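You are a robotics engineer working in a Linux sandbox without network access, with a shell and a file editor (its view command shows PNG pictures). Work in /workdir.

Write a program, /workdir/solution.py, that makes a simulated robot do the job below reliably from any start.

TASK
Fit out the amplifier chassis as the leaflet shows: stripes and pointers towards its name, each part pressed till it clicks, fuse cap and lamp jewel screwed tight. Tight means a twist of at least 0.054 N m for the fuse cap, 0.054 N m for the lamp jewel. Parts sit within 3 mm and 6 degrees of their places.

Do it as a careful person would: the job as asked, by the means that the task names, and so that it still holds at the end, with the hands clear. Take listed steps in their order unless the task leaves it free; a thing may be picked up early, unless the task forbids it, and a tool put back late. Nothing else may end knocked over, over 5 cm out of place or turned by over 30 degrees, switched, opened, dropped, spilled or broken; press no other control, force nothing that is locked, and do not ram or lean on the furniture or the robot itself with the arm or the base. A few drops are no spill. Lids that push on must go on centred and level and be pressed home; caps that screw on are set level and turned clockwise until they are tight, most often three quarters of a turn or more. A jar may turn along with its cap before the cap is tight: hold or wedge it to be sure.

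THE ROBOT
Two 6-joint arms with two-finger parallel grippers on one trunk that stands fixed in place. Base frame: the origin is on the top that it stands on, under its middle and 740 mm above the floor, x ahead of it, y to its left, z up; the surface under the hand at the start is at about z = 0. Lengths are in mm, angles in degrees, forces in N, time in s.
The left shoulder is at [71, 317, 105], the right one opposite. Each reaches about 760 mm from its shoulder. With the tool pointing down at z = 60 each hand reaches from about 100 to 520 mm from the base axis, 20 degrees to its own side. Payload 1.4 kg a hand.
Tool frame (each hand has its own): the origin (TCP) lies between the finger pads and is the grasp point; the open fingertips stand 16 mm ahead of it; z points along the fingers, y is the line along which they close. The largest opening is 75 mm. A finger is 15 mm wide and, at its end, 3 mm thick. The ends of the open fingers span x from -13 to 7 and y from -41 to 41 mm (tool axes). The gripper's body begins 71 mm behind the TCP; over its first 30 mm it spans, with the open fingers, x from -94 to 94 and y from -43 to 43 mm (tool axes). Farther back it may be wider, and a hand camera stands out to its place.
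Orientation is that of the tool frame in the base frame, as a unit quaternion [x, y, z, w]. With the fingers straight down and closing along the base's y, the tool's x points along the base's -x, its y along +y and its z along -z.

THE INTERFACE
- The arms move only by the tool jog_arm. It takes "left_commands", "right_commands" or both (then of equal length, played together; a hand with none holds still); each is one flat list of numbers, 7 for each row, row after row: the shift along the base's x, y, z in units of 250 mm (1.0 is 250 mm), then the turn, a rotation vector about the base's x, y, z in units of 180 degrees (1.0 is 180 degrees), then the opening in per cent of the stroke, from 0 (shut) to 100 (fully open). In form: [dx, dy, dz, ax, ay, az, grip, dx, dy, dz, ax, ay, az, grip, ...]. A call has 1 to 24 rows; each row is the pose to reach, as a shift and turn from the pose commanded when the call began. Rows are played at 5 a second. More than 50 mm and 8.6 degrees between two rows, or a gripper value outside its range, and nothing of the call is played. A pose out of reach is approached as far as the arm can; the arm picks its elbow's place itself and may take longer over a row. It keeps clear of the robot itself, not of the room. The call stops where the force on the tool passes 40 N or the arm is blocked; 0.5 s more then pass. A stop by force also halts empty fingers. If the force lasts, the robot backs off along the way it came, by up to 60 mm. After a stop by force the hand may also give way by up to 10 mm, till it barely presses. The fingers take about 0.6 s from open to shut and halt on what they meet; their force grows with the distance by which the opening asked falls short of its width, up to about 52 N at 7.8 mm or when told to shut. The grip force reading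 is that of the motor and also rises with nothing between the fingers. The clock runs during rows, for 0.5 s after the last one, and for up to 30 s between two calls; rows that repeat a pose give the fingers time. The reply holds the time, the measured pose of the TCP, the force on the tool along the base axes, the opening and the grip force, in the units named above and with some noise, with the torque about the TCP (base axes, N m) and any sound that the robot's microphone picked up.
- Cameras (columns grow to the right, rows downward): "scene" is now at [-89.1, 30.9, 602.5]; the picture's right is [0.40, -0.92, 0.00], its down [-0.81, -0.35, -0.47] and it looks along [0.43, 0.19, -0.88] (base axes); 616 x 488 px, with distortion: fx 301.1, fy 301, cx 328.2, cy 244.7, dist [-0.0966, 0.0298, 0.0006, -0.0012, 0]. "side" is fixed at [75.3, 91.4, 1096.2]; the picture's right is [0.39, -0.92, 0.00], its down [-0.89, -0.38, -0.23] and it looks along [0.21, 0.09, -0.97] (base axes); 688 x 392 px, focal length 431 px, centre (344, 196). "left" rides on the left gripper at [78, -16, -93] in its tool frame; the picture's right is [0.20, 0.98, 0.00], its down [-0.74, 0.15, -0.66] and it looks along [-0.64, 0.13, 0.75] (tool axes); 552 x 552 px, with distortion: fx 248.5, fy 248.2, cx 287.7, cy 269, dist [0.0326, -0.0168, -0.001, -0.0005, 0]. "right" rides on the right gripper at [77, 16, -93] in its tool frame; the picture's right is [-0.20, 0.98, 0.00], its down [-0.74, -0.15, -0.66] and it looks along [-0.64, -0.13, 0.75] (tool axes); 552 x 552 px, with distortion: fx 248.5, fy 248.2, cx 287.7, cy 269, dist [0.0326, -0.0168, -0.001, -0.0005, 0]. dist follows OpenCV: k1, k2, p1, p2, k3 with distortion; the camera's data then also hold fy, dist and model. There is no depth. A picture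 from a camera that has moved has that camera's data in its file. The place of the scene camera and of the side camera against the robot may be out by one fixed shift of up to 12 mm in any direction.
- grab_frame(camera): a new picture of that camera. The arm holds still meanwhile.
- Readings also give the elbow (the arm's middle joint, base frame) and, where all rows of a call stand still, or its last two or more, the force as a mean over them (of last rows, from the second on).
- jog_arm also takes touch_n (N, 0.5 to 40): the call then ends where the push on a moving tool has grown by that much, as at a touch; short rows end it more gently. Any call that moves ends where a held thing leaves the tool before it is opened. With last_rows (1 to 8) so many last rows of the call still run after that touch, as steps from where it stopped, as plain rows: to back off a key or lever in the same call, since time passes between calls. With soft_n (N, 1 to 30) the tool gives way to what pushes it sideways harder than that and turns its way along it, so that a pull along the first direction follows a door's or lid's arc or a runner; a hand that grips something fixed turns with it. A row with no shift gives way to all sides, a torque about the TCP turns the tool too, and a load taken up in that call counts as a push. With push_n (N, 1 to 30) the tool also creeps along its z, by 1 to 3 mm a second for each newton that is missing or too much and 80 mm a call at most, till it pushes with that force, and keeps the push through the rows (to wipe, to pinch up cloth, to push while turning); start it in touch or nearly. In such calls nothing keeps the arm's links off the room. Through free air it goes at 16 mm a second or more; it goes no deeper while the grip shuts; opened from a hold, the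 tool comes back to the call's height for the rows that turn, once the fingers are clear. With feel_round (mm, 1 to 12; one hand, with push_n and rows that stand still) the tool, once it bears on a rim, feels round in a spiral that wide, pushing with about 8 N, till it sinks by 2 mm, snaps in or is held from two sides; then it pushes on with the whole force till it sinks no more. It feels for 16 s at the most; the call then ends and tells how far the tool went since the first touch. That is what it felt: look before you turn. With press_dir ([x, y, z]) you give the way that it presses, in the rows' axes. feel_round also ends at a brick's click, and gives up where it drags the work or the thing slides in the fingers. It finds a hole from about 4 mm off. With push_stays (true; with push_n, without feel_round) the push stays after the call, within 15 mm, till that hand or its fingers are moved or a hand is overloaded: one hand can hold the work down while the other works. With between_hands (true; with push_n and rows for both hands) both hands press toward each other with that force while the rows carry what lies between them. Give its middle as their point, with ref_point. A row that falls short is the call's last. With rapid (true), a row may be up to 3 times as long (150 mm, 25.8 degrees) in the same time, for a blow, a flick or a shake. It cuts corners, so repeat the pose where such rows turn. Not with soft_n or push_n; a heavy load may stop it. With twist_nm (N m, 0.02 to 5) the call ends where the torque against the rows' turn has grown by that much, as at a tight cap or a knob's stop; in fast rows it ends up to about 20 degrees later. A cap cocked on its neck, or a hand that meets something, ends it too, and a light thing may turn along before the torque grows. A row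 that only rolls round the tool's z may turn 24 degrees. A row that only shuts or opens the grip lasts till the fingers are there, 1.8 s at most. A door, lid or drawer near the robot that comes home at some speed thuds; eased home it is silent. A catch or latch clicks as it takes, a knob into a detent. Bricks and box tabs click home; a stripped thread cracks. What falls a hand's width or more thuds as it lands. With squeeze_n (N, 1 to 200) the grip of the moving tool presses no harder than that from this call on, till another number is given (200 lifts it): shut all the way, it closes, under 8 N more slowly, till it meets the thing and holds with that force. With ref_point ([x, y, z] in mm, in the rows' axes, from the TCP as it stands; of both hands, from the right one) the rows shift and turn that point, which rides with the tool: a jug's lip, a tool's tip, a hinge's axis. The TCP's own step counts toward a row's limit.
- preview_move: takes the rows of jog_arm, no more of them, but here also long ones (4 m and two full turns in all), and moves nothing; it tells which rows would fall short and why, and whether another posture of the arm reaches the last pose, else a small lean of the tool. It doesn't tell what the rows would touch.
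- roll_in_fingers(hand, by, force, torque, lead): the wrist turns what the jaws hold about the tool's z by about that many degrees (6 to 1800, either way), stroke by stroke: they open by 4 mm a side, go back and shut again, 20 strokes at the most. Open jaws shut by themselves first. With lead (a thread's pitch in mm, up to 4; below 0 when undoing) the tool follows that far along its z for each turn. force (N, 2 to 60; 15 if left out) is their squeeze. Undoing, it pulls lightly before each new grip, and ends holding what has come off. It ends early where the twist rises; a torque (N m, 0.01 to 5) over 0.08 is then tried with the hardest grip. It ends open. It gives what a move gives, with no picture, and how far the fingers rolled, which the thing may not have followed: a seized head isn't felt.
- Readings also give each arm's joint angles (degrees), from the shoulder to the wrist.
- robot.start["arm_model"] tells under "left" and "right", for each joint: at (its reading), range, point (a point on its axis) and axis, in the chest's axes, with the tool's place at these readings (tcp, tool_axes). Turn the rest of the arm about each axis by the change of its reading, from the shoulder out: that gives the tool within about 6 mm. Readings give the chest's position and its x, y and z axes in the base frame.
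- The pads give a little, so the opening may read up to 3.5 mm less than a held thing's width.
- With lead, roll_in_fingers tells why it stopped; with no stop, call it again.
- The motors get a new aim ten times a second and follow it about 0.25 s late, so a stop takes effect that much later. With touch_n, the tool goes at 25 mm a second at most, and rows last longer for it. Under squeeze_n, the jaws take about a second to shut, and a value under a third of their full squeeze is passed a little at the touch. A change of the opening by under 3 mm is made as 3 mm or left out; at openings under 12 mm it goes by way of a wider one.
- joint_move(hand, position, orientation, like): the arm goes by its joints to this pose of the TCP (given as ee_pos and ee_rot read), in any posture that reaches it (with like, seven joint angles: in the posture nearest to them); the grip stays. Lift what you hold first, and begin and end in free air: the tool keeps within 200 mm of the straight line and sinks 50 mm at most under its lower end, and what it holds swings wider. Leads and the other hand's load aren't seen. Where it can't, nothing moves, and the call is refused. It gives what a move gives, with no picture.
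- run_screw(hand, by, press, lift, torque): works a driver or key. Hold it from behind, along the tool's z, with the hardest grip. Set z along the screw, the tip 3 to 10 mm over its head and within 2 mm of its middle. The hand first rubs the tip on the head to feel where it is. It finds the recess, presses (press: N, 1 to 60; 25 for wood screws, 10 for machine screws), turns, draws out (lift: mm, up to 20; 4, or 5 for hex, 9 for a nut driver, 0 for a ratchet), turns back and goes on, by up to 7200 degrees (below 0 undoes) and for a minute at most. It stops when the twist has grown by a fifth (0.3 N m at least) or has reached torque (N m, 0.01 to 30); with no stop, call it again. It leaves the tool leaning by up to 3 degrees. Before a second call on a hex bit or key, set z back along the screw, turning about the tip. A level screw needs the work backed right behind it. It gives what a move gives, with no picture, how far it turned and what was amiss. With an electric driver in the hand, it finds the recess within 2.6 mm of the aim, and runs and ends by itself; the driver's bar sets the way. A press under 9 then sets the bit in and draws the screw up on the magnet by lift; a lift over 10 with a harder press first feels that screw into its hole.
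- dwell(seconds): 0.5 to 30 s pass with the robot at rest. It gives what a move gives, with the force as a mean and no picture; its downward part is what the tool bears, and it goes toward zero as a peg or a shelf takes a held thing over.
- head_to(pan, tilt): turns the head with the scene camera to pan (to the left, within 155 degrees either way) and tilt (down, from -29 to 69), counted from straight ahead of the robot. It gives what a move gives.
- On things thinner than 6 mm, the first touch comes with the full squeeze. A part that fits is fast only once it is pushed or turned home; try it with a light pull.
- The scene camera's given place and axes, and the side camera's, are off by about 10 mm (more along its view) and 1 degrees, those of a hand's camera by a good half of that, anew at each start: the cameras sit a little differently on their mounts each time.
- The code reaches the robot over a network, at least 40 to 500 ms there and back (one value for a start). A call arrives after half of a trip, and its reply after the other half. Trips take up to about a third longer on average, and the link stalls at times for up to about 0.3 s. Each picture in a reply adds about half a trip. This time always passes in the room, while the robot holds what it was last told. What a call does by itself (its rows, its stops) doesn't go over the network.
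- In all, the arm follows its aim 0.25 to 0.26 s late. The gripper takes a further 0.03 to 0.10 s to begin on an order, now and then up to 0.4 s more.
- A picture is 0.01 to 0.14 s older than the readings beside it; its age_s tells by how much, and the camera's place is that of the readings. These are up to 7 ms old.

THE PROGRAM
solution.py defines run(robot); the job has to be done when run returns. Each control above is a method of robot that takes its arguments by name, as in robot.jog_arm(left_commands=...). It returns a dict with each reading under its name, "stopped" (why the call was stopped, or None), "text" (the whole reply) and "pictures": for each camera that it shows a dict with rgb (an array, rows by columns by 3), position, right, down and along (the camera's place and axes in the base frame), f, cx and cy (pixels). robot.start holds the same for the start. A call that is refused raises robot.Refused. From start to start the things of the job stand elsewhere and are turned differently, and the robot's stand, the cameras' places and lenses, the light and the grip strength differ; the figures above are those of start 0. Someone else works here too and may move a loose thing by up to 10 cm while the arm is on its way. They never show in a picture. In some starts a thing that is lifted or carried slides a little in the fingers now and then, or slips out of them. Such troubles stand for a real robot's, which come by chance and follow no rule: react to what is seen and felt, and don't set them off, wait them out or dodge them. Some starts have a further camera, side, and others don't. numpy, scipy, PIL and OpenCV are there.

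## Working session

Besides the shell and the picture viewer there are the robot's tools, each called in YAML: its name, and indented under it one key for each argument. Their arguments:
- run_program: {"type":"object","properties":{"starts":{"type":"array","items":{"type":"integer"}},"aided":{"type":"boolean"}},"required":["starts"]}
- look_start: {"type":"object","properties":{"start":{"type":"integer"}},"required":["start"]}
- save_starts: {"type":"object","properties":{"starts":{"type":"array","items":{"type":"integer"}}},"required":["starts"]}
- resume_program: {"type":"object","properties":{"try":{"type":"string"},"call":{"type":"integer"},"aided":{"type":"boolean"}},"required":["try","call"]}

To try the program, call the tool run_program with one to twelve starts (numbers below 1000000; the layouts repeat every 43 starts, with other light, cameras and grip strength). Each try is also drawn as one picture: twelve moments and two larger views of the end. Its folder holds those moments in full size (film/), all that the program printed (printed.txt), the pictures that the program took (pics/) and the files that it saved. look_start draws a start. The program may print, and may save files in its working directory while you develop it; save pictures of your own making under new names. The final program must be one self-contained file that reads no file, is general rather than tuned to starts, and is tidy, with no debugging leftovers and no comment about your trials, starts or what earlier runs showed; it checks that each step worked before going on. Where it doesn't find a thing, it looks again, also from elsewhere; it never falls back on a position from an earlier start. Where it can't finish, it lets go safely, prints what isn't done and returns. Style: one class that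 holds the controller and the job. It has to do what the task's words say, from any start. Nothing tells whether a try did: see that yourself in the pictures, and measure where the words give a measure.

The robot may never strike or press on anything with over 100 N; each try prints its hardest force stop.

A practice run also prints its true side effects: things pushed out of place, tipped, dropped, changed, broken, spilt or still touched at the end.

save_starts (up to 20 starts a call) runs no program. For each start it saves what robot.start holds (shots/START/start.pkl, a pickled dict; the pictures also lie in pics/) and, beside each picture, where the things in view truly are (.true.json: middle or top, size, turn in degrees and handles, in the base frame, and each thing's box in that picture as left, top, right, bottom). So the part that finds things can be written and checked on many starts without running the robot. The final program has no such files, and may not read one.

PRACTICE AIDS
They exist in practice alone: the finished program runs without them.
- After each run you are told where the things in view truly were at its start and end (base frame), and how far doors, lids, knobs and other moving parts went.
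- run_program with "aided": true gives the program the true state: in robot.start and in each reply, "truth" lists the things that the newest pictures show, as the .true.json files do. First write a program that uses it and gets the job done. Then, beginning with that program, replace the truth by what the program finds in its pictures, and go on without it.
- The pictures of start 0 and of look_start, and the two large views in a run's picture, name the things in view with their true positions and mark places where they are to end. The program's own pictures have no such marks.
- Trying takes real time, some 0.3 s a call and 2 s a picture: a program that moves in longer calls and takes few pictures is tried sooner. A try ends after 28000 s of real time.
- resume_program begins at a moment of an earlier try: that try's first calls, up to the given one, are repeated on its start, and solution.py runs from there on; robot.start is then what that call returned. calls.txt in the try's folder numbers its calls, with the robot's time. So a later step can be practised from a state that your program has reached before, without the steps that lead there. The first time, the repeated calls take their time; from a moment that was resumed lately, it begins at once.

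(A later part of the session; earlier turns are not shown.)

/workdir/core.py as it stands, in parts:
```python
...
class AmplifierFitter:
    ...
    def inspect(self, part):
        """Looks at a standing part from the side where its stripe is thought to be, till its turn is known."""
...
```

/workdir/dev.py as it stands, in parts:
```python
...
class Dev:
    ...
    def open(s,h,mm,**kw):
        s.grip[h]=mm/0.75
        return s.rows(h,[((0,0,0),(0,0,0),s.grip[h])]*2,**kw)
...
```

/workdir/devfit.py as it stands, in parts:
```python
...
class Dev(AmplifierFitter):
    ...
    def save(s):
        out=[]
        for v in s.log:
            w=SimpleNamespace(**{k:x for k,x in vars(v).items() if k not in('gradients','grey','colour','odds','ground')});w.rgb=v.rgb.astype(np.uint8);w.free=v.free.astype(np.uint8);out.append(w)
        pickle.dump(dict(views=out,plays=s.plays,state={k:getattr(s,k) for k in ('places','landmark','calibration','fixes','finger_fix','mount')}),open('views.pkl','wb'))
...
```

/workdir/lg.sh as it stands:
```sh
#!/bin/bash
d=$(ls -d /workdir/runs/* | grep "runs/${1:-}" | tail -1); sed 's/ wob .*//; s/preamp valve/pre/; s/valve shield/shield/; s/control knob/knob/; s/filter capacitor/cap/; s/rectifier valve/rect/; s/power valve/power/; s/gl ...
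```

```bash
cd /workdir && cat src/d_class.py
```

```text
class AmplifierFitter:
    """The controller of both arms and the job that they do."""

    def __init__(self, robot):
        self.robot = robot
        self.reply = robot.start
        self.base, self.limits, self.mount = {}, {}, {}
        for hand in HANDS:
            model = robot.start["arm_model"][hand]
            self.base[hand] = np.add(robot.start["chest position"], [*model["point"][0][:2], model["point"][1][2]])
            self.limits[hand] = np.delete(model["range"], 2, 0).T
        self.read = {hand: self.read_pose(hand) for hand in HANDS}
        self.aim = dict(self.read)
        self.trim = {hand: np.zeros(6) for hand in HANDS}
        self.opening = dict.fromkeys(HANDS, OPEN)
        self.held = dict.fromkeys(HANDS)
        self.mark_pictures = [mark_picture(name, width, height) for name, _, width, height in MARKS]
        self.kinds = {name: make_kind(name, facts) for name, facts in KINDS.items()}
        self.rng = np.random.default_rng(0)
        self.clicked, self.doubt = False, 0.0
        self.forget()

    def forget(self):
        """Clears all that the cameras have told."""
        self.calibration = {hand: CALIBRATION_MEAN.copy() for hand in HANDS}
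        self.greys = {hand: [] for hand in HANDS}
        self.finger_fix, self.fixes, self.landmark, self.places = {}, [], {}, []
        self.parts, self.seats, self.holders, self.unseen = [], [], [], []
        self.surveyed = False

    def place(self, name):
        """Pose of the chassis or of the tray on a hand's side."""
        return self.places[self.landmark[name]]

    @property
    def chassis(self):
        return self.place("chassis")

    # ------------------------------------------------------------ kinematics

    def links(self, hand, joints):
        """Frames of shoulder, elbow, wrist pitch, wrist yaw and tool for joint angles (... x 6)."""
        side = HANDS[hand]
        q = np.moveaxis(joints, -1, 0)
        shoulder = shift(*self.base[hand]) @ turn("z", side * q[0]) @ shift(20, 0, 0) @ turn("y", q[1])
        elbow = shoulder @ shift(0, 0, 264) @ turn("y", q[2])
        pitch = elbow @ shift(-60, 0, 245) @ turn("y", q[3])
        yaw = pitch @ shift(0, 0, 74) @ turn("x", side * (q[4] - 90))
        return shoulder, elbow, pitch, yaw, yaw @ turn("z", side * q[5]) @ shift(*TCP_OFFSET)

    def solve(self, hand, tool):
        """Joint angles at which an ideal arm has this tool pose; NaN where it is too far away."""
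        side = HANDS[hand]
        wrist = tool[..., :3, 3] - tool[..., :3, :3] @ TCP_OFFSET - self.base[hand]
        swing = heading(wrist)
        local = turn("z", -swing) @ tool
        pitch = np.arctan2(local[..., 0, 2], local[..., 2, 2]) % (2 * np.pi)
        out = np.hypot(wrist[..., 0], wrist[..., 1]) - 20 - 74 * np.sin(pitch)
        up = wrist[..., 2] - 74 * np.cos(pitch)
        forearm = np.hypot(60, 245)
        cosine = (out ** 2 + up ** 2 - 264 ** 2 - forearm ** 2) / (2 * 264 * forearm)
        bend = np.arccos(np.where(np.abs(cosine) < 1, cosine, np.nan))
        shoulder = np.arctan2(out, up) - np.arctan2(forearm * np.sin(bend), 264 + forearm * cosine)
        elbow = bend + np.arctan2(60, 245)
        yaw = np.pi / 2 - side * np.arcsin(np.clip(local[..., 1, 2], -1, 1))
        roll = side * np.arctan2(local[..., 1, 0], local[..., 1, 1])
        return np.degrees(np.stack([side * np.radians(swing), shoulder, elbow, pitch - shoulder - elbow, yaw, roll], -1))

    def levers(self, hand, joints, point):
        """The torque (N m) in each joint for each newton that acts downward on a point of the tool."""
        shoulder, elbow, pitch, yaw, tool = self.links(hand, joints)
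        point = (tool[..., :3, :3] * np.asarray(point)[..., None, :]).sum(-1) + tool[..., :3, 3]
        torques = [(np.cross(point - frame[..., :3, 3], [0, 0, -1e-3]) * frame[..., :3, axis]).sum(-1)
                   for frame, axis in ((shoulder, 1), (elbow, 1), (pitch, 1), (yaw, 0), (yaw, 2))]
        return np.stack([0 * torques[0], *torques], -1) * [1, 1, 1, 1, HANDS[hand], HANDS[hand]]

    def strain(self, hand, joints, pushing):
        """Which share of the allowed lead a push takes that aims at other joint angles than the arm has."""
        gap = inverse(self.links(hand, joints)[-1]) @ self.links(hand, pushing)[-1]
        angle = np.degrees(np.arccos(np.clip((np.trace(gap, axis1=-2, axis2=-1) - 2) / 2, -1, 1)))
        return np.maximum(np.linalg.norm(gap[..., :3, 3], axis=-1) / MOST_LEAD[0], angle / MOST_LEAD[1])

    def joint_errors(self, hand, joints, calibration):
        """By how much the joints truly stand beyond what they read."""
        return calibration[:6] + self.levers(hand, joints, (-44, 0, -86)) * [0, *calibration[12:16], 0]

    def true_tool(self, hand, joints, calibration=None):
        calibration = self.calibration[hand] if calibration is None else calibration
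        tool = self.links(hand, joints + self.joint_errors(hand, joints, calibration))[-1]
        return self.base_step(hand, calibration) @ tool

    def base_step(self, hand, calibration):
        lean = turn("x", calibration[19]) @ turn("y", calibration[20])
        pivot = self.base[hand] + [300, 0, 0]
        return shift(*pivot + calibration[16:19]) @ lean @ shift(*-pivot)

    def joints_for(self, hand, tool):
        """Joint readings at which the tool truly has this pose."""
        ideal = self.solve(hand, inverse(self.base_step(hand, self.calibration[hand])) @ tool)
        joints = ideal - self.calibration[hand][:6]
        for _ in range(2):
            joints = ideal - self.joint_errors(hand, joints, self.calibration[hand])
        return joints

    def joint_range(self, hand):
        """The readings between which the joints may be told to stand and truly can."""
        offsets = self.calibration[hand][:6]
        return self.limits[hand] - [offsets.clip(None, 0), offsets.clip(0)]

    def joint_room(self, hand, joints):
        """Degrees to the nearest end of a joint; a nearly straight elbow counts as one."""
        low, high = self.joint_range(hand)
        room = np.minimum(np.minimum(joints - low, high - joints).min(-1), (joints[..., 2] - 30) / 2)
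        return np.nan_to_num(room, nan=-99.0)

    def joints(self, hand):
        return self.solve(hand, self.read[hand])

    def tool(self, hand):
        return self.true_tool(hand, self.joints(hand))

    def camera_mount(self, hand, calibration=None):
        calibration = self.calibration[hand] if calibration is None else calibration
        return inverse(to_pose(calibration[6:12])) @ self.mount[hand]

    # ------------------------------------------------------------ moving

    def read_pose(self, hand):
        pose = self.links(hand, np.delete(self.reply[hand + "_joint angles"], 2))[-1]
        pose[:3, 3] = self.reply[hand + "_ee_pos"]
        return pose

    def take_reply(self, reply):
        self.reply = reply
        self.read = {hand: self.read_pose(hand) for hand in HANDS}
        for sound in re.findall("snap|click|pop", "".join(re.findall("heard:.*", reply["text"]))):
            if sound == "pop" and not (self.clicked and any(self.held.values())):
                self.unseat()
            self.clicked = sound != "pop"
        return reply

    def play(self, hand, joints, **options):
        """Plays rows of joint readings."""
        poses = self.links(hand, np.array(joints) + self.trim[hand])[-1]
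        if not np.isfinite(poses).all():
            raise Setback(f"the {hand} arm does not reach that far")
        for first in range(0, len(poses), 24):
            rows, aim = poses[first:first + 24], self.aim[hand]
            turns = Rotation.from_matrix(rows[:, :3, :3] @ aim[:3, :3].T).as_rotvec() / np.pi
            grip = np.full((len(rows), 1), 100 * self.opening[hand] / OPEN)
            commands = np.hstack([(rows[:, :3, 3] - aim[:3, 3]) / 250, turns, grip]).ravel().tolist()
            try:
                reply = self.take_reply(self.robot.jog_arm(**{hand + "_commands": commands}, **options))
            except self.robot.Refused as refusal:
                raise Setback(f"a move of the {hand} arm was refused: {refusal}") from None
            self.aim[hand] = rows[-1]
            short = re.search(r"out of reach.*?row (\d+)(.*short by ([\d.]+) mm)?", reply["text"])
            if reply["stopped"]:
                self.aim[hand] = self.read[hand]
                raise Setback(f"the {hand} arm was stopped: {reply['stopped']}")
            if short:
                before, wanted = [aim, *rows][int(short[1]) - 1:int(short[1]) + 1]
                step = to_step(inverse(before) @ wanted)
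                reached = 1 - float(short[3] or 0) / (np.linalg.norm(step[:3]) + 1e-6)
                self.aim[hand] = before @ to_pose(step * max(reached, 0))
                raise Setback(f"the {hand} arm fell short: {short[0]}")

    def aimed_joints(self, hand):
        """The joint angles that the arm is told to hold."""
        return self.solve(hand, self.aim[hand]) - self.trim[hand]

    def spaced(self, hand, path, stride):
        """Rows along a path of joint angles that are at most a stride (mm) and 7 degrees apart and ease in and out."""
        fine = np.concatenate([np.linspace(a, b, 40, endpoint=False) for a, b in zip(path, path[1:])] + [path[-1:]])
        poses = self.links(hand, fine)[-1]
        steps = to_step(inverse(poses[:-1]) @ poses[1:])
        cost = np.maximum(np.linalg.norm(steps[:, :3], axis=1) / stride, np.linalg.norm(steps[:, 3:], axis=1) / 7)
        cost = np.concatenate([[0], np.cumsum(cost + 1e-9)])
        ease = np.minimum(1, np.minimum(np.arange(1, 200), 3) / 3)
        count = int(np.ceil(cost[-1])) + 2
        pace = np.minimum(ease[:count], ease[:count][::-1]) if count < 200 else np.ones(count)
        marks = np.cumsum(pace) / pace.sum() * cost[-1]
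        return np.stack([np.interp(marks, cost, column) for column in fine.T], 1)

    def straight(self, hand, start, goal):
        """Joint readings along the straight line between two true tool poses."""
        step = to_step(inverse(start) @ goal)
        return self.joints_for(hand, start @ to_pose(np.linspace(0, 1, 7)[:, None] * step))

    def follow(self, hand, path, stride=30):
        rows = self.spaced(hand, np.vstack([self.aimed_joints(hand), path]), stride)
        self.play(hand, [*rows, rows[-1]])

    def glide(self, hand, goal, stride=15):
        """Moves the tool straight to a true pose."""
        start = self.true_tool(hand, self.aimed_joints(hand))
        path = self.straight(hand, start, goal)[1:]
        if not np.isfinite(path).all():
            raise Setback(f"the {hand} arm does not reach that far")
        self.follow(hand, path, stride)

    def settle(self, hand, tolerance=0.9):
        """Shakes off the joints' friction and makes up for a load, so that the free tool stands where it should."""
        joints, trim, gaps = self.aimed_joints(hand), self.trim[hand], []
        for _ in range(3):
            self.play(hand, joints + SHAKE)
            gaps.append((self.read[hand] - self.links(hand, joints)[-1])[:3, 3] * [1, 1, 0.5])
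            if np.linalg.norm(gaps[-1]) < tolerance:
                return
            self.trim[hand] = self.trim[hand] + (joints - self.joints(hand)) * (1 if np.linalg.norm(gaps[-1]) > 3 else 0.6)
        stuck = np.linalg.norm(np.mean(gaps[1:], 0))
        if stuck > 1.3:
            self.trim[hand] = trim
            self.follow(hand, [joints])
        if stuck > 2.8:
            raise Setback(f"the {hand} hand is caught on something")

    def set_opening(self, hand, opening, **options):
        self.opening[hand] = float(np.clip(opening, 0, OPEN))
        self.play(hand, [self.aimed_joints(hand)] * 3, **options)
        return self.reply[hand + "_opening"]
```

```bash
cd /workdir && W=190 ./lg.sh '046_start97$' | awk '$1>=100 && $1<=260' | grep -v "holder" | cut -c1-170; cat src/j_job.py
```

```text
 102 228s opening 31.7
 102 228s PUT [-71.9 480 -33.6] yaw 350
 106 239s held cap at [-70.6 478.9 -10.9] yaw 90.7 tilt 89.9 head -180 | err [1.4 -0.1 4.2] T 2 tilt 89 foot -39 sup 0.29 0.39 apart 3.5 marks 0
 109 245s held cap at [-70.2 479.4 -28.9] yaw 88.9 tilt 90.2 head 180 | err [1.8 0.4 4] T 1 tilt 89 foot -57 sup 0.46 0.43 apart 3.6 marks 0
 111 250s lower [0.8 0.1 4.7] F [0.7 1 4.4]
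 116 256s m True 0.68 0.41 cap at [-70.7 479.4 -32.8] yaw 85 tilt 90.9 head -180 | err [1.3 -1.7 -0.4] T 0 tilt 90 foot -56 marks 0
 116 256s === seat 1 cap cpu 53
 116 256s plan cap [-70.7 479.4 -32.8] left cost 20 tilt 60 az 10 h 68 yaw 340 via [-0.1 230 -43] 0.5s
 116 256s PICK left cap at [-70.7 479.4 -32.8] yaw 85 tilt 90.9 head -180 | err [1.3 -1.7 -0.4] T 0 tilt 90 foot -56
 120 264s m True 0.74 0.61 cap at [-69.9 481.2 -32.6] yaw 87.4 tilt 90.5 head -180 | err [2.1 0 0.1] T 0 tilt 90 foot -56 marks 0
 124 273s m True 0.73 0.49 cap at [-71.1 481.7 -30.9] yaw 86.3 tilt 90.7 head -180 | err [0.9 0.6 1.6] T 0 tilt 90 foot -56 marks 0
 127 278s m True 0.75 0.50 cap at [-70 481.3 -30.9] yaw 85.8 tilt 90.7 head -180 | err [2 0.3 1.6] T 0 tilt 90 foot -56 marks 0
 130 283s opening 31.7
 130 283s PUT [-0.1 230 -43] yaw 340
 135 297s held cap at [-1 229.4 -7.7] yaw -20 tilt 0.3 | err [-0.9 0.5 0.3] T -128 tilt 0 foot -9 sup 0.48 0.45 apart 1.4 marks 0
 137 305s lower [4.5 3.2 11.5] F [-0.3 -1.8 2.1]
 138 307s felt 0.2
 142 315s held cap at [1.3 231.3 -25.7] yaw -19.9 | err [-0.7 0.3 0.3] T -128 tilt 1 foot -27 sup 0.52 0.50 apart 1.9 marks 0
 144 323s lower [5.1 0.3 6.7] F [-1.9 -0.8 3.2]
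 145 325s SETBACK a cap is pushed aside at its place
 145 325s === seat 1 cap cpu 56
 146 326s PUT [-0.1 230.1 -43] yaw 0
 150 335s held cap at [0.1 230 -6.9] yaw -0.1 | err [-0.9 -1.1 0.1] T -108 tilt 1 foot -8 sup 0.30 0.31 apart 1.2 marks 0
 152 343s lower [4.1 2.8 10.7] F [-0.4 -0.5 1.3]
 153 345s felt -0.6
 156 350s held cap at [3.8 228.7 -26.6] yaw 0.4 tilt 0.4 | err [-0.1 -1 0.4] T -107 tilt 1 foot -27 sup 0.34 0.34 apart 1.2 marks 0
 158 357s lower [1.3 -0.4 -1] F [-1.5 -0.8 2.5]
 163 363s m True 0.55 0.46 cap at [6.5 231.9 -43] yaw -83.6 | err [0.5 1 0] T -107 tilt 0 foot -43 marks 0
 167 370s m True 0.59 0.63 cap at [5.6 230.7 -43.1] yaw -107.6 | err [-0.4 -0.3 -0.1] T -107 tilt 0 foot -43 marks 9
 172 381s m True 0.55 0.67 cap at [5.4 230.8 -42.9] yaw -107.2 tilt 0.2 | err [-0.5 -0.1 0.1] T -107 tilt 0 foot -43 known marks 7
 172 381s plan cap [5.4 230.8 -42.9] left cost 8.5 tilt 10 az 30 h 64 yaw 0 final 0.2s
 172 381s PICK left cap at [5.4 230.8 -42.9] yaw -107.2 tilt 0.2 | err [-0.5 -0.1 0.1] T -107 tilt 0 foot -43
 177 396s m True 0.48 0.57 cap at [5.5 230.8 -43] yaw -107.2 | err [-0.5 -0.1 0] T -107 tilt 0 foot -43 known marks 8
 180 402s m True 0.53 0.50 cap at [5.5 230.7 -43.1] yaw -107.2 | err [-0.5 -0.3 -0.1] T -107 tilt 0 foot -43 known marks 5
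 183 408s opening 31.7
 183 408s PUT [72 31 0] yaw 0
 184 411s ! stopped in row 7 (left hand): the held thing left the tool; the commanded pose is now the md one
 184 411s SETBACK the left arm was stopped: stopped in row 7 (left hand): the held thing left the tool; the commanded pose is now the md one
 184 411s === seat 1 cap cpu 61
 184 411s LOCATE cap [4.4 199.9 51.7]
 193 424s match cap at [0.9 226.2 -23] yaw 16.7 tilt 94 head -162 | err [1.7 0 1.4] T 16 tilt 93 foot -51
 201 439s match cap at [1 225.8 -22.8] yaw 16.5 tilt 94.2 head -163 | err [1.7 -0.2 1.5] T 16 tilt 93 foot -51
 201 439s plan cap [1 225.8 -22.8] left cost 41.2 tilt 70 az -180 h 31 yaw 0 via [-121.9 230.1 -33.6] 3.1s
 201 439s PICK left cap at [1 225.8 -22.8] yaw 16.5 tilt 94.2 head -163 | err [1.7 -0.2 1.5] T 16 tilt 93 foot -51
 205 454s m True 0.48 0.43 cap at [2.4 226.3 -24.4] yaw 16.2 tilt 92.9 head -163 | err [3.1 0.3 0.7] T 16 tilt 93 foot -51 marks 0
 208 460s m True 0.24 0.42 cap at [1.1 226 -23.4] yaw 16.3 tilt 92.7 head -162 | err [1.8 -0.1 1.9] T 16 tilt 93 foot -51 marks 0
 211 465s m True 0.26 0.45 cap at [1 226.1 -23.5] yaw 16.3 tilt 92.6 head -162 | err [1.8 -0.1 1.8] T 16 tilt 93 foot -51 marks 0
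 215 472s opening 31.8
 215 472s PUT [-121.9 230.1 -33.6] yaw -0
 219 482s held cap at [-122.7 230.4 -9.7] yaw 72.2 tilt 90 head -180 | err [1.3 0.2 2.2] T 0 tilt 90 foot -34 sup 0.43 0.39 apart 0.3 marks 0
 222 488s held cap at [-122.5 229.6 -30.6] yaw 110.6 tilt 90 head -180 | err [1.5 0.4 2.5] T 0 tilt 90 foot -55 sup 0.48 0.44 apart 1.3 marks 0
 224 493s lower [0.1 1 2.1] F [-1.4 0.2 7]
 229 499s m True 0.45 0.51 cap at [-120.9 229.8 -32.7] yaw 1.6 tilt 90.4 head -180 | err [3.1 0.7 0.1] T 1 tilt 90 foot -55 marks 0
 229 499s === seat 1 cap cpu 75
 229 499s plan cap [-120.9 229.8 -32.7] left cost 22.4 tilt 60 az 0 h 68 yaw 90 via [3 391.1 -43] 0.5s
 229 499s PICK left cap at [-120.9 229.8 -32.7] yaw 1.6 tilt 90.4 head -180 | err [3.1 0.7 0.1] T 1 tilt 90 foot -55
 234 512s m True 0.78 0.62 cap at [-121.9 229.9 -32.5] yaw 2.3 tilt 90.4 head -179 | err [2.1 0.4 0.2] T 1 tilt 90 foot -55 marks 0
 237 517s m True 0.77 0.55 cap at [-122.5 230.1 -31.7] yaw 1.6 tilt 90.6 head -179 | err [1.5 0.8 0.8] T 1 tilt 90 foot -55 marks 0
 241 526s m True 0.77 0.54 cap at [-122.4 230.3 -31.8] yaw 2 tilt 90.5 head -179 | err [1.6 0.9 0.9] T 1 tilt 90 foot -55 marks 0
 244 530s opening 31.8
 244 530s PUT [3 391.1 -43] yaw 90
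 249 544s held cap at [2.8 389.3 -9.2] yaw 90.5 tilt 0.5 | err [-0.2 1.6 -0.2] T -68 tilt 1 foot -10 sup 0.55 0.51 apart 1.1 marks 0
 251 552s lower [1.6 3.1 10.9] F [-0.9 -1 1]
 252 553s felt -0.4
 256 565s settle [0.6 -0.8 -1.7] [-0.8 -0.3 -0.3] [0 0.5 -0.6] q [-37.1 9.9 117.3 3.9 135.2 34.1]
 257 565s held cap at [3.1 390 -26.8] yaw 90.6 | err [-0.9 2.1 0.2] T -68 tilt 1 foot -27 sup 0.57 0.53 apart 0.9 marks 0
 259 572s lower [0.8 2.3 -0.7] F [0.2 0.2 1.7]

    # ------------------------------------------------------------ the job

    def lay_out(self):
        """Lists the parts, their holders and their seats, the seats in the leaflet's order."""
        shapes = {name: make_shape(((0, 0), (radius, 0), (radius, height), (0, height)), (height,))
                  for name, (radius, height) in FIXTURES.items()}

        def fixture(name, x, y, z):
            return name and SimpleNamespace(name=name, kind=shapes[name], local=shift(x, y, z), sunk=0)

        for kind in self.kinds.values():
            for x, y, z in kind.seats:
                self.seats.append(make_spot("chassis", shift(x, y, z), kind.stem, fixture(kind.socket, x, y, 0), kind))
            for tray, x, y, z in kind.slots:
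                holder = fixture(kind.holder, x, y, TRAY_FLOOR)
                slot = make_spot(tray, shift(x, y, z), TRAY_FLOOR + holder.kind.height + 1 - z if holder else 0, holder)
                self.holders += [slot] if holder else []
                self.parts.append(SimpleNamespace(kind=kind, slot=slot, pose=None, last=None, turn_known=False, rejected=[]))

    def spot_chassis(self):
        """The chassis' rough pose from the scene camera; the head looks round if it doesn't show at once."""
        score, chassis = self.find_chassis(self.grab("scene"))
        for pan, tilt in product((20, 45, -10, 70, -40), (60, 50)):
            if score < 0.37:
                self.take_reply(self.robot.head_to(pan=pan, tilt=tilt))
                score, chassis = max((score, chassis), self.find_chassis(self.grab("scene")), key=lambda found: found[0])
        return chassis

    def survey(self):
        """Finds the chassis, calibrates both arms on it and finds the parts that are in their places on the trays."""
        self.forget()
        chassis = self.spot_chassis()
        self.set_landmark("chassis", chassis)
        for hand, side in HANDS.items():
            self.set_landmark(hand, chassis @ shift(0, -side * TRAY_OFFSET, -CHASSIS_TOP))
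        self.lay_out()
        self.unseen = [carry(chassis, box_points(*box, top, top, 1.3)) for *box, top in UNSEEN]
        for hand in HANDS:
            self.hand_view(hand)
            self.rise(hand, 45)
        views = []
        for hand, point, distance in SURVEY:
            for _ in range(3):
                try:
                    views.append(self.look_at(hand, carry(self.chassis, [point])[0], distance, views[-3:]))
                    break
                except Setback as setback:
                    print(setback)
        self.anchor_again(views)
        if any(sum(view.marks for view in views if view.hand == hand) < 8 for hand in HANDS):
            raise Setback("the hands' cameras do not find the chassis")
        self.unseen = []
        near = lambda part: [view for view in views if view.hand == part.slot.landmark][-5:]
        for part in self.parts:
            part.pose = self.where(part.slot)
            self.note_support(part)
        for part in self.parts:
            if not self.measure(part, near(part), 0.36):
                self.lose(part)
        self.surveyed = True
        for part in self.parts:
            if part.pose is None:
                self.locate(part, near(part))

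    def open_seats(self):
        """The empty seats of the first of the leaflet's steps that isn't done; within a step their order is free."""
        steps = ([seat for seat in self.seats if seat.kind.name in names and not seat.done] for names in LEAFLET)
        return next(filter(None, steps), [])

    def loose_parts(self):
        return [part for part in self.parts if not is_seated(part)]

    def advance(self, seats):
        """Makes one move towards filling one of these seats."""
        self.recover()
        for part in self.loose_parts():
            if part.pose is None:
                self.locate(part)
        for part in self.loose_parts():
            if any(part.kind is seat.kind for seat in seats) and is_upright(part.pose):
                if part.spot and part.spot.final and part.kind.screwed:
                    return self.screw(part)
                if part.kind.pointed and not part.inspected:
                    part.inspected = True
                    self.inspect(part)
        move = self.choose_move(seats)
        if move is None:
            for part in self.loose_parts():
                if part.kind is seats[0].kind:
                    part.rejected += [middle(part)] if part.trusted else []
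                    self.lose(part)
            raise Setback(f"no hand can bring a {seats[0].kind.name} to its place")
        self.pick(move)
        self.put(move.hand, move.spot, move.yaw, move.retreat)
        self.check(move.part, move.hand)

    def check(self, part, hand):
        """Looks whether a part that was just let go has stayed, unless a click has told so."""
        if not (is_seated(part) and part.kind.push):
            self.take_reply(self.robot.dwell(seconds=0.5))
            if not self.measure(part, [self.steady_view(hand)]) and not is_seated(part):
                self.lose(part)
                raise Setback(f"a {part.kind.name} did not stay where it was put")

    def unseat(self):
        """Notes that a part has come out of its seat again: the one that is nearest to a hand."""
        seated = [part for part in self.parts if part.kind.push and is_seated(part)]
        if seated:
            part = min(seated, key=lambda part: min(np.linalg.norm((part.pose - self.tool(hand))[:2, 3]) for hand in HANDS))
            part.spot.done = False
            self.lose(part)

    def recover(self):
        """After a setback: draws the hands clear, and puts down what they still hold."""
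        for hand in HANDS:
            part = self.held[hand]
            if part is not None and not self.holds(hand):
                self.held[hand], part.pose = None, self.tool(hand) @ part.in_hand
                self.lose(part)
            self.back_out(hand)
            if self.held[hand] is not None:
                self.set_aside(hand)

    def persist(self, action, finished, tries):
        """Repeats an action till it has done its work; setbacks make the plans vary."""
        for _ in range(tries):
            if finished():
                break
            try:
                action()
                self.doubt /= 2
            except Setback as setback:
                print(setback)
                self.doubt = min(self.doubt + 1.5, 8)
                for side in HANDS if self.surveyed else ():
                    self.set_landmark(side, self.place(side))
        return finished()

    def withdraw(self):
        self.recover()
        for hand in HANDS:
            self.travel(hand, PARKED)

    def fit_out(self):
        filled = lambda: sum(seat.done for seat in self.seats)
        for count in range(filled() + 1, len(self.seats) + 1):
            if not self.persist(lambda: self.advance(self.open_seats()), lambda: filled() >= count, MOST_MOVES):
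                break
        self.persist(self.withdraw, lambda: all(map(self.is_parked, HANDS)) and not any(self.held.values()), 6)

    def work(self):
        if self.persist(self.survey, lambda: self.surveyed, 3):
            self.fit_out()
        missing = [seat.kind.name for seat in self.seats if not seat.done]
        print("not fitted: " + ", ".join(missing) if missing else "the chassis is fitted out")
```

```bash
cd /workdir && ls runs/046_start95/ | head -60; ls runs/046_start95/pics | sed -n 1,40p | tr '\n' ' '; ls runs/046_start95/film; cat src/b_const.py src/b_kinds.py
```

```text
calls.txt
ck107.pkl
ck116.pkl
ck126.pkl
ck136.pkl
ck147.pkl
ck158.pkl
ck189.pkl
ck219.pkl
ck255.pkl
ck286.pkl
ck313.pkl
ck341.pkl
ck372.pkl
ck396.pkl
ck421.pkl
ck452.pkl
ck481.pkl
ck506.pkl
ck52.pkl
ck535.pkl
ck563.pkl
ck588.pkl
ck685.pkl
ck712.pkl
ck83.pkl
ck862.pkl
ck896.pkl
ck926.pkl
film
film.png
log.txt
pics
printed.txt
solution.py
views.pkl
000_left.json 000_left.png 000_right.json 000_right.png 000_scene.json 000_scene.png 000_side.json 000_side.png 001_scene.json 001_scene.png 002_left.json 002_left.png 004_right.json 004_right.png 010_right.json 010_right.png 014_right.json 014_right.png 019_right.json 019_right.png 023_right.json 023_right.png 027_right.json 027_right.png 033_left.json 033_left.png 037_left.json 037_left.png 041_left.json 041_left.png 046_left.json 046_left.png 051_left.json 051_left.png 055_left.json 055_left.png 060_left.json 060_left.png 066_left.json 066_left.png 00_0s.png
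01_49s.png
02_122s.png
03_195s.png
04_313s.png
05_491s.png
06_790s.png
07_974s.png
08_1198s.png
09_1476s.png
10_1817s.png
11_2164s.png
# ---------------------------------------------------------------- the robot (mm, degrees)

OPEN = 75.0
TCP_OFFSET = (44.0, 0.0, 166.3)
# Calibration of an arm: six joint offsets, the step from the camera's nominal tool frame to the
# true one, how far joints 2 to 5 sag for each metre of lever that the hand's weight has, the base's step.
CALIBRATION_MEAN = np.array([0.0] * 12 + [0.9, 0.9, 5.4, 3.3] + [0.0, 0.0, 0.0, 0.0, -0.8])
CALIBRATION_SPREAD = np.array([2.0] * 6 + [5.0] * 3 + [0.6] * 3 + [0.5, 0.6, 1.5, 1.5] + [12.0] * 3 + [0.5, 0.6])
# What the calibration leaves unexplained at the TCP, mostly play in the joints.
WOBBLE = np.array([0.6, 0.6, 0.4, 0.2, 0.2, 0.2])
# A fading shake of all joints leaves them in the middle of their friction.
SHAKE = np.outer([0.6, 0.6, -0.5, -0.5, 0.4, 0.4, -0.3, -0.3, 0.2, 0.2, -0.1, -0.1, 0, 0], [1, 1, -1, 1, 1, 1])
# A slight wobble of all joints lets a part that is being lowered find its socket.
DITHER = np.array([0.3, 0.3, -0.4, 0.7, 0.6, 0.4])
# How far each joint gives way (degrees for each N m).
GIVE = np.degrees(1 / np.array([80, 80, 80, 10, 10, 10]))
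# Outline of the finger on the camera's side and of the other one: tool x, depth behind the pad, tool z.
FINGER_OUTLINES = (
    np.array([(-53.4, 2.5, -37.9), (-17.5, 0, 1), (-4.9, 0, 15.2), (5.4, 0, 15), (5, 2.9, 16.8),
              (5.3, 7.8, -11.2), (5.1, 25, -51.9)]),
    np.array([(-53.9, 2.4, -37.5), (-18.1, 0, 2), (-5.6, 0, 16), (4.6, 0, 16.1), (5.6, 2.4, 16),
              (5.6, 7.3, -11.2), (5.5, 22.6, -47.8), (4.2, 24.4, -59.8)]))
FINGER_ROOT = np.array([(6, 0, -17), (6, 4, -63), (6, 27, -63), (-62, 3, -57)])
# Cuts through a finger: tool z, its far edge's x, its thickness at the near and at the far edge.
FINGER_CUTS = np.array([(16, -5, 3, 3), (2, -18, 6, 4), (-14, -30, 9, 6), (-26, -42, 14, 9), (-38, -57, 20, 14),
                        (-45, -76, 23, 20), (-48, -94, 25, 24), (-62, -94, 27, 25)])
# The fingers' rail, the camera's boom, the camera and the wrist: from and to along tool x, y and z.
HAND_BOXES = ((-94, 8, -43, 43, -80, -56), (-16, 60, -22, 22, -108, -88), (60, 96, -34, 34, -112, -72),
              (-125, 37, -81, 81, -195, -137))
PALM = ((-94, 0, -56), (8, 0, -56), (8, 0, -88), (60, 0, -88), (60, 0, -72), (96, 0, -72))
AZIMUTHS = np.arange(0, 360, 10)
FINGER_GAP = 12.0
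PARKED = np.array([-70.0, -15.0, 95.0, 70.0, 90.0, 0.0])

# ---------------------------------------------------------------- the map of heights

MAP_CORNER = np.array([-300.0, -1000.0])
MAP_CELL = 2.0
MAP_SHAPE = (650, 1000)
MARGINS = np.array([0, 2, 4, 6, 10, 14, 20, 28])

# ---------------------------------------------------------------- the chassis (origin: middle of its top)

CHASSIS_TOP = 50.0
MARK_PITCH = 0.5
# Pin holes of a socket: radius of their ring, radius of a hole, their angles.
PIN_RINGS = {"octal": (8.73, 1.3, 22.5 + 45 * np.arange(8)), "noval": (5.95, 1.0, 36 * np.arange(-4, 5))}
# Names and sockets that a camera finds its place by: what, where, width, height.
MARKS = (
    ("FILTER", (43.0, 31.27, 0), 30.7, 6.6), ("FILTER", (43.0, -30.7, 0), 30.7, 6.6),
    ("RECT", (-28.92, 107.6, 0), 23.6, 6.3), ("POWER", (-28.83, 40.05, 0), 31.2, 6.2),
    ("POWER", (-28.83, -27.9, 0), 31.2, 6.2), ("FUSE 2A", (-24.85, -83.02, 0), 31.0, 5.6),
    ("PILOT", (-36.9, -128.2, 0), 25.6, 6.4), ("PRE 1", (-91.03, 122.76, 0), 25.8, 6.5),
    ("PRE 2", (-90.87, 70.04, 0), 25.4, 6.5), ("PRE 3", (-90.9, 17.9, 0), 25.0, 6.4),
    ("GAIN", (-90.9, -31.7, 0), 21.2, 6.2), ("TONE", (-90.85, -77.45, 0), 23.8, 6.4),
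    ("LEVEL", (-90.87, -123.9, 0), 29.0, 6.6),
    *(("octal", (x, y, 14), 22, 21) for x, y in ((72, 31), (72, -31), (0, 108), (0, 40), (0, -28))),
    *(("noval", (-70, y, 11), 17, 16) for y in (122, 70, 18)))

# The chassis' box and transformers, the trays and the bin beside them: from and to along x and y, top.
FURNITURE = ((-109, 109, -148, 148, 0), (42, 102, 72, 142, 56), (42, 102, -142, -72, 56), (-170, 160, -760, -462, 25))
TRAY_HALF = (129.8, 135.1)
TRAY_OFFSET = 310.0
TRAY_FLOOR = 5.0
TRAY_RIM = 12.7
TRAY_EDGE = 2.0
# The chassis' colour in units of the trays' grey.
CHASSIS_SHADE = 0.83
# Sockets and holders: radius and height.
FIXTURES = {"octal": (17.4, 13.3), "noval": (11, 11), "ring": (9, 12.3), "post": (6.8, 20), "lamp": (6.5, 17),
            "shaft": (3, 15)}

# ---------------------------------------------------------------- the parts (origin: foot; stripe and pointer face -x)

TINTS = ("dark", "smoky", "blue", "red", "cream", "yellow", "glinting")
OCTAL_FOOT = ((0, 0), (3.9, 0), (3.9, 14))
STRIPE_WIDTH = 4.4
# profile: radius and height; rims: heights of its sharp edges; stripe: radius, from and to which height;
# pointer: it has a dark line on its top; paints: radius, from and to which height, tint;
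# grips: heights to take it at; depth: how far ahead of the TCP it is held; bare: the fingertips stay above this height;
# stem: how deep it sits in its socket; rest: how far above its seat it stays unless pressed or screwed;
# clarity: how well its outline shows; blur: by how much a wrong pose may by chance fit a picture of it better than the right one;
# push: what presses it home (N); slots: where it waits (tray, x, y, height); seats: where it goes on the chassis.
KINDS = {
    "filter capacitor": dict(
        profile=(*OCTAL_FOOT, (16, 14), (16, 21), (16.4, 21.1), (16.4, 73), (15.6, 74.8), (12.5, 76.2), (0, 76.2)),
        rims=(14, 21, 76.2), stripe=(16.5, 14.6, 70),
        paints=((16, 14, 18, "dark"), (16, 28, 70, "blue")), blur=0.04,
        grips=(37, 50, 64), side_grips=(27, 39, 52, 66), depth=0, bare=15, squeeze=40,
        holder="octal", socket="octal", stem=14, rest=7.5, push=20,
        slots=[("left", 0, y, 7) for y in (-80, 80)], seats=[(72, -31, 0), (72, 31, 0)]),
    "power valve": dict(
        profile=(*OCTAL_FOOT, (15.9, 14), (15.9, 36.8), (14.6, 36.9), (14.6, 79), (13.2, 83.4), (7.8, 89.2), (0, 91.8)),
        rims=(14, 36.8), stripe=(16.1, 14.3, 34.7),
        paints=((15, 16, 34, "dark"), (8, 44, 76, "dark")), blur=0.06,
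        grips=(56, 70), side_grips=(26, 48, 60, 72), depth=0, bare=37, squeeze=30,
        holder="octal", socket="octal", stem=14, rest=7.5, push=26,
        slots=[("left", 77, y, 7) for y in (-80, 0)], seats=[(0, -28, 0), (0, 40, 0)]),
    "rectifier valve": dict(
        profile=(*OCTAL_FOOT, (16.2, 14), (16.2, 36.8), (14.1, 36.9), (17.2, 47.4), (19.6, 63), (18.2, 70.6),
                 (13.5, 80.6), (12.9, 89), (10, 93.8), (0, 99)),
        rims=(14, 36.8), stripe=(16.4, 14.4, 34.8),
        paints=((16, 16, 34, "red"), (8, 46, 70, "dark")), blur=0.06,
        grips=(63,), side_grips=(25, 63, 84), depth=0, bare=15, squeeze=30,
        holder="octal", socket="octal", stem=14, rest=7.5, push=26,
        slots=[("left", 77, 80, 7)], seats=[(0, 108, 0)]),
    "preamp valve": dict(
        profile=((0, 0), (6, 0), (6, 9), (10.6, 9), (10.6, 47), (9, 50.8), (1.2, 55.5), (1.1, 59), (0, 59)),
        rims=(), stripe=(10.8, 9.7, 42.9),
        paints=((8, 14, 48, "smoky"),), blur=0.12,
        grips=(28, 38), side_grips=(18, 29, 40), depth=0, bare=10, squeeze=30,
        holder="noval", socket="noval", stem=9, rest=6, push=20,
        slots=[("left", -77, y, 9) for y in (-80, 0, 80)], seats=[(-70, y, 2) for y in (18, 70, 122)]),
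    "valve shield": dict(
        profile=((0, 1), (12.8, 1), (12.8, 13), (12.8, 14.6), (12.8, 52.4), (12.8, 54), (12.8, 65.6), (5.6, 65.6), (0, 65.6)),
        rims=(13, 14.6, 52.4, 54, 65.6), stripe=None,
        paints=((12, 6, 56, "smoky"), (0, 65.6, 65.6, "dark")), blur=0.05,
        grips=(38, 52), side_grips=(20, 38, 56), depth=0, bare=2, squeeze=60,
        holder=None, socket=None, stem=62, rest=3.5, push=26,
        slots=[("right", 77, y, 5) for y in (80, 0, -80)], seats=[(-70, y, -1.5) for y in (122, 70, 18)]),
    "glass fuse": dict(
        profile=((0, 0), (2.9, 0), (2.9, 33), (0, 33)),
        rims=(33,), stripe=None,
        paints=((1, 28, 31, "glinting"), (1, 2, 5, "glinting"), (1, 29, 32, "glinting")), clarity=0.7, blur=0.22,
        grips=(28,), side_grips=(16, 27), depth=11, bare=22, squeeze=25,
        holder="ring", socket="post", stem=20.5, rest=0, push=0,
        slots=[("right", -77, 80, 5)], seats=[(-4, -83, 0)]),
    "lamp jewel": dict(
        profile=((0, 0), (10.6, 0), (10.6, 17.7), (8.9, 20), (0, 20)),
        rims=(17.7,), stripe=None,
        paints=((8, 12, 19, "red"),), blur=0.05,
        grips=(11,), side_grips=(10,), depth=7, bare=1.5, squeeze=25,
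        holder=None, socket="lamp", stem=16, rest=3, push=0,
        slots=[("right", -77, -80, 5)], seats=[(-16, -128, 1)]),
    "fuse cap": dict(
        profile=((0, 0), (11.1, 0), (11.1, 21.7), (8.6, 24.4), (0, 24.4)),
        rims=(21.7,), stripe=None,
        paints=((10, 5, 22, "dark"),), blur=0.06,
        grips=(14,), side_grips=(12,), depth=5, bare=2, squeeze=25,
        holder=None, socket="post", stem=8.5, rest=3, push=0,
        slots=[("right", -77, 0, 5)], seats=[(-4, -83, 12)]),
    "control knob": dict(
        profile=((0, 0), (13.5, 0), (13.5, 4), (10, 4), (10, 19.9), (0, 19.9)),
        rims=(4, 19.9), stripe=None, pointer=True,
        paints=((9, 6, 19, "cream"),), blur=0.05,
        grips=(15.5,), side_grips=(13,), depth=7.5, bare=6.5, squeeze=40,
        holder=None, socket="shaft", stem=15, rest=4.3, push=20,
        slots=[("right", 0, y, 5) for y in (80, 0, -80)], seats=[(-70, y, 0) for y in (-32, -78, -124)]),
}

# ---------------------------------------------------------------- the job

LEAFLET = (("filter capacitor",), ("power valve", "rectifier valve"), ("preamp valve",), ("valve shield",),
           ("glass fuse",), ("lamp jewel", "fuse cap"), ("control knob",))
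# The first views: hand, what it looks at (in the chassis' frame), from how far.
SURVEY = (("right", (-30, -70, 0), 190), ("right", (-30, -70, 0), 190), ("right", (0, -290, -30), 210),
          ("right", (30, -310, -30), 210), ("right", (-20, -330, -30), 210),
          ("left", (-30, 50, 0), 190), ("left", (-30, 50, 0), 190), ("left", (0, 290, -20), 220),
          ("left", (30, 330, -20), 220), ("left", (40, 430, -30), 220), ("left", (0, 440, -30), 220))
# What the hands keep clear of till they have seen the parts: from and to along x and y, top.
UNSEEN = ((-160, 170, 150, 560, 62), (-130, 130, -445, -175, 25))
RISE = 12.0
# How far ahead of the TCP a part may be held that is taken from the side.
SIDE_DEPTHS = (7, 11.5)
# What a move costs more that ends in a stopover, or in which the hand's camera does not see the part's stripe.
DETOUR, BLIND = 6.0, 3.0
# The cost of a move from which on it pays to take a neighbour out of the way first.
AWKWARD = 40.0
# How far (mm, degrees) the command may lie beyond the tool in a push; any further, and the arm counts as blocked.
MOST_LEAD = np.array([135, 25])
# Where a part is tried, in turn, round the place where its socket is seen: along the camera's sight and across it.
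PECKS = ((0, 0), (1.8, 0), (-1.8, 0), (0, 1.5), (0, -1.5), (3.5, 0), (-3.5, 0))
# The twist beyond that of the loose thread at which a cap counts as tight (N m).
TIGHT = 0.1
MOST_TURNS = 5
MOST_MOVES = 24
```

```bash
cd /workdir && ls runs/046_start95/pics | grep -E "^1[0-6]" | grep png | tr '\n' ' '; python3 -c "
from PIL import Image
a=Image.open('runs/046_start95/film/04_313s.png').convert('RGB');b=Image.open('runs/046_start95/pics/131_left.png').convert('RGB')
print(a.size,b.size)
c=Image.new('RGB',(a.width+b.width,max(a.height,b.height)));c.paste(a,(0,0));c.paste(b,(a.width,0));c.save('v/a.png')"
```

```text
1001_right.png 1009_right.png 1012_right.png 110_left.png 113_left.png 122_left.png 125_left.png 133_left.png 138_left.png 149_left.png 161_left.png Traceback (most recent call last):
  File "<string>", line 3, in <module>
    a=Image.open('runs/046_start95/film/04_313s.png').convert('RGB');b=Image.open('runs/046_start95/pics/131_left.png').convert('RGB')
                                                                       ~~~~~~~~~~^^^^^^^^^^^^^^^^^^^^^^^^^^^^^^^^^^^^^^
    fp = builtins.open(filename, "rb")
FileNotFoundError: [Errno 2] No such file or directory: 'runs/046_start95/pics/131_left.png'
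```

View /workdir/v/a.png

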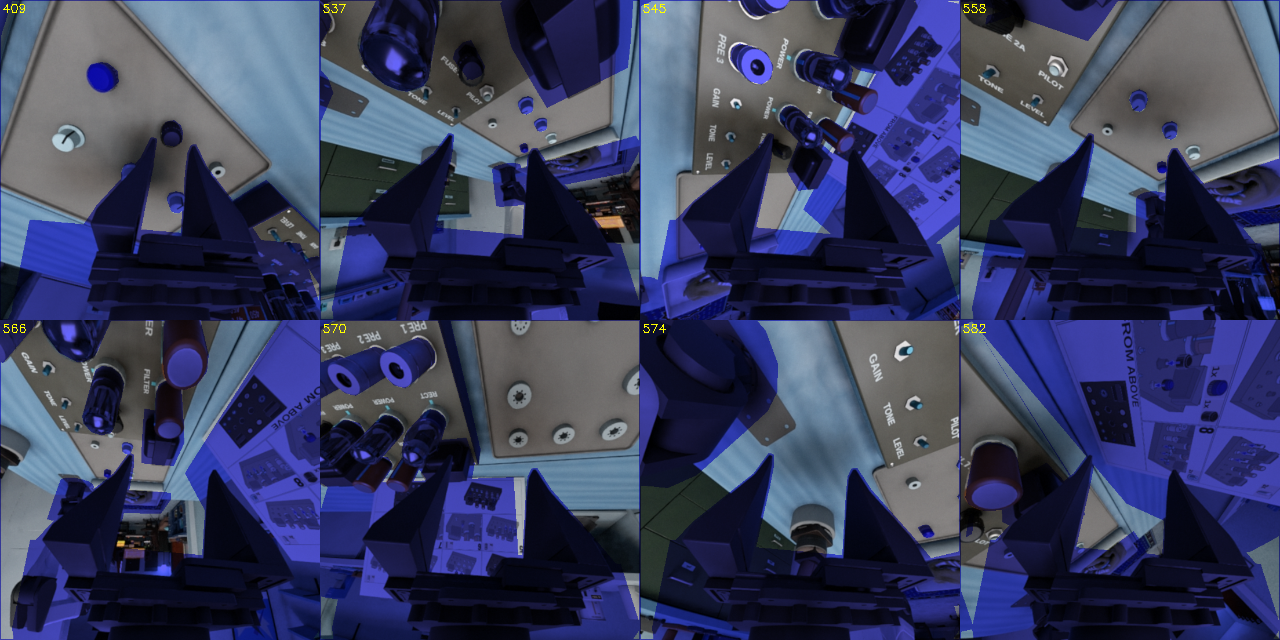

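```bash
cd /workdir && grep -n "" runs/046_start95/calls.txt | sed -n 108,140p | cut -c1-110; python3 -c "
from PIL import Image
a=Image.open('runs/046_start95/film/04_313s.png').convert('RGB');b=Image.open('runs/046_start95/pics/138_left.png').convert('RGB')
print(a.size,b.size)
c=Image.new('RGB',(a.width+b.width,max(a.height,b.height)));c.paste(a,(0,0));c.paste(b,(a.width,0));c.save('v/a.png')"
```

```text
108:108 243.9 s jog_arm
109:109 247.4 s jog_arm
110:110 250.8 s jog_arm
111:111 250.9 s grab_frame
112:112 253.2 s jog_arm
113:113 256.6 s jog_arm
114:114 260.1 s jog_arm
115:115 263.5 s jog_arm
116:116 264.9 s jog_arm
117:117 267.3 s jog_arm
118:118 269.4 s jog_arm
119:119 271.7 s jog_arm
120:120 275.3 s jog_arm
121:121 275.4 s grab_frame
122:122 277.6 s jog_arm
123:123 281.2 s jog_arm
124:124 284.6 s jog_arm
125:125 288.0 s jog_arm
126:126 289.6 s jog_arm
127:127 292.1 s jog_arm
128:128 294.1 s jog_arm
129:129 296.7 s jog_arm
130:130 300.1 s jog_arm
131:131 300.1 s grab_frame
132:132 302.5 s jog_arm
133:133 305.9 s jog_arm
134:134 309.3 s jog_arm
135:135 312.7 s jog_arm
136:136 314.1 s jog_arm
137:137 316.1 s jog_arm
138:138 318.2 s jog_arm
139:139 319.7 s jog_arm
140:140 323.1 s jog_arm
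(640, 400) (552, 552)
```

View /workdir/v/a.png

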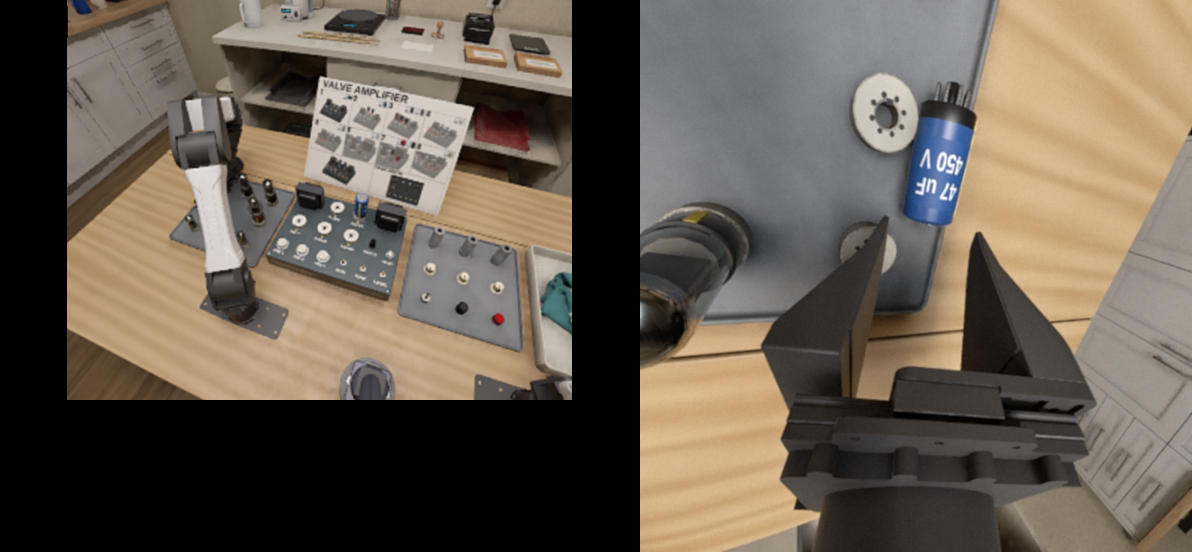

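```bash
cd /workdir && cp -r src src_v6 && cat ed.py && grep -n "rejected" src/*.py | cut -c1-170 && python3 - <<'E'
from ed import *
import inspect,ed
print(inspect.getsource(ed))
E
```

```text
def sub(p,a,b,n=1):
    p='/workdir/'+p;s=open(p).read();assert a in s,(p,a);open(p,'w').write(s.replace(a,b) if n==0 else s.replace(a,b,n))
def between(p,a,b,new):
    p='/workdir/'+p;s=open(p).read();i=s.index(a);j=s.index(b,i) if b else len(s);open(p,'w').write(s[:i]+new+s[j:])
src/g_find.py:114:            for point in part.rejected:
src/g_find.py:254:            if all(np.linalg.norm(middle(part) - point) > part.kind.radius + 3 for point in part.rejected):
src/g_find.py:292:                    part.rejected.append(level(part.kind, match)[:3, 3])
src/g_find.py:299:        part.rejected = []
src/i_hand.py:38:        part.sunk, part.spot, part.slid, part.rejected = 0, None, False, []
src/j_job.py:19:                self.parts.append(SimpleNamespace(kind=kind, slot=slot, pose=None, last=None, turn_known=False, rejected=[]))
src/j_job.py:91:                    part.rejected += [middle(part)] if part.trusted else []
def sub(p,a,b,n=1):
    p='/workdir/'+p;s=open(p).read();assert a in s,(p,a);open(p,'w').write(s.replace(a,b) if n==0 else s.replace(a,b,n))
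def between(p,a,b,new):
    p='/workdir/'+p;s=open(p).read();i=s.index(a);j=s.index(b,i) if b else len(s);open(p,'w').write(s[:i]+new+s[j:])
```

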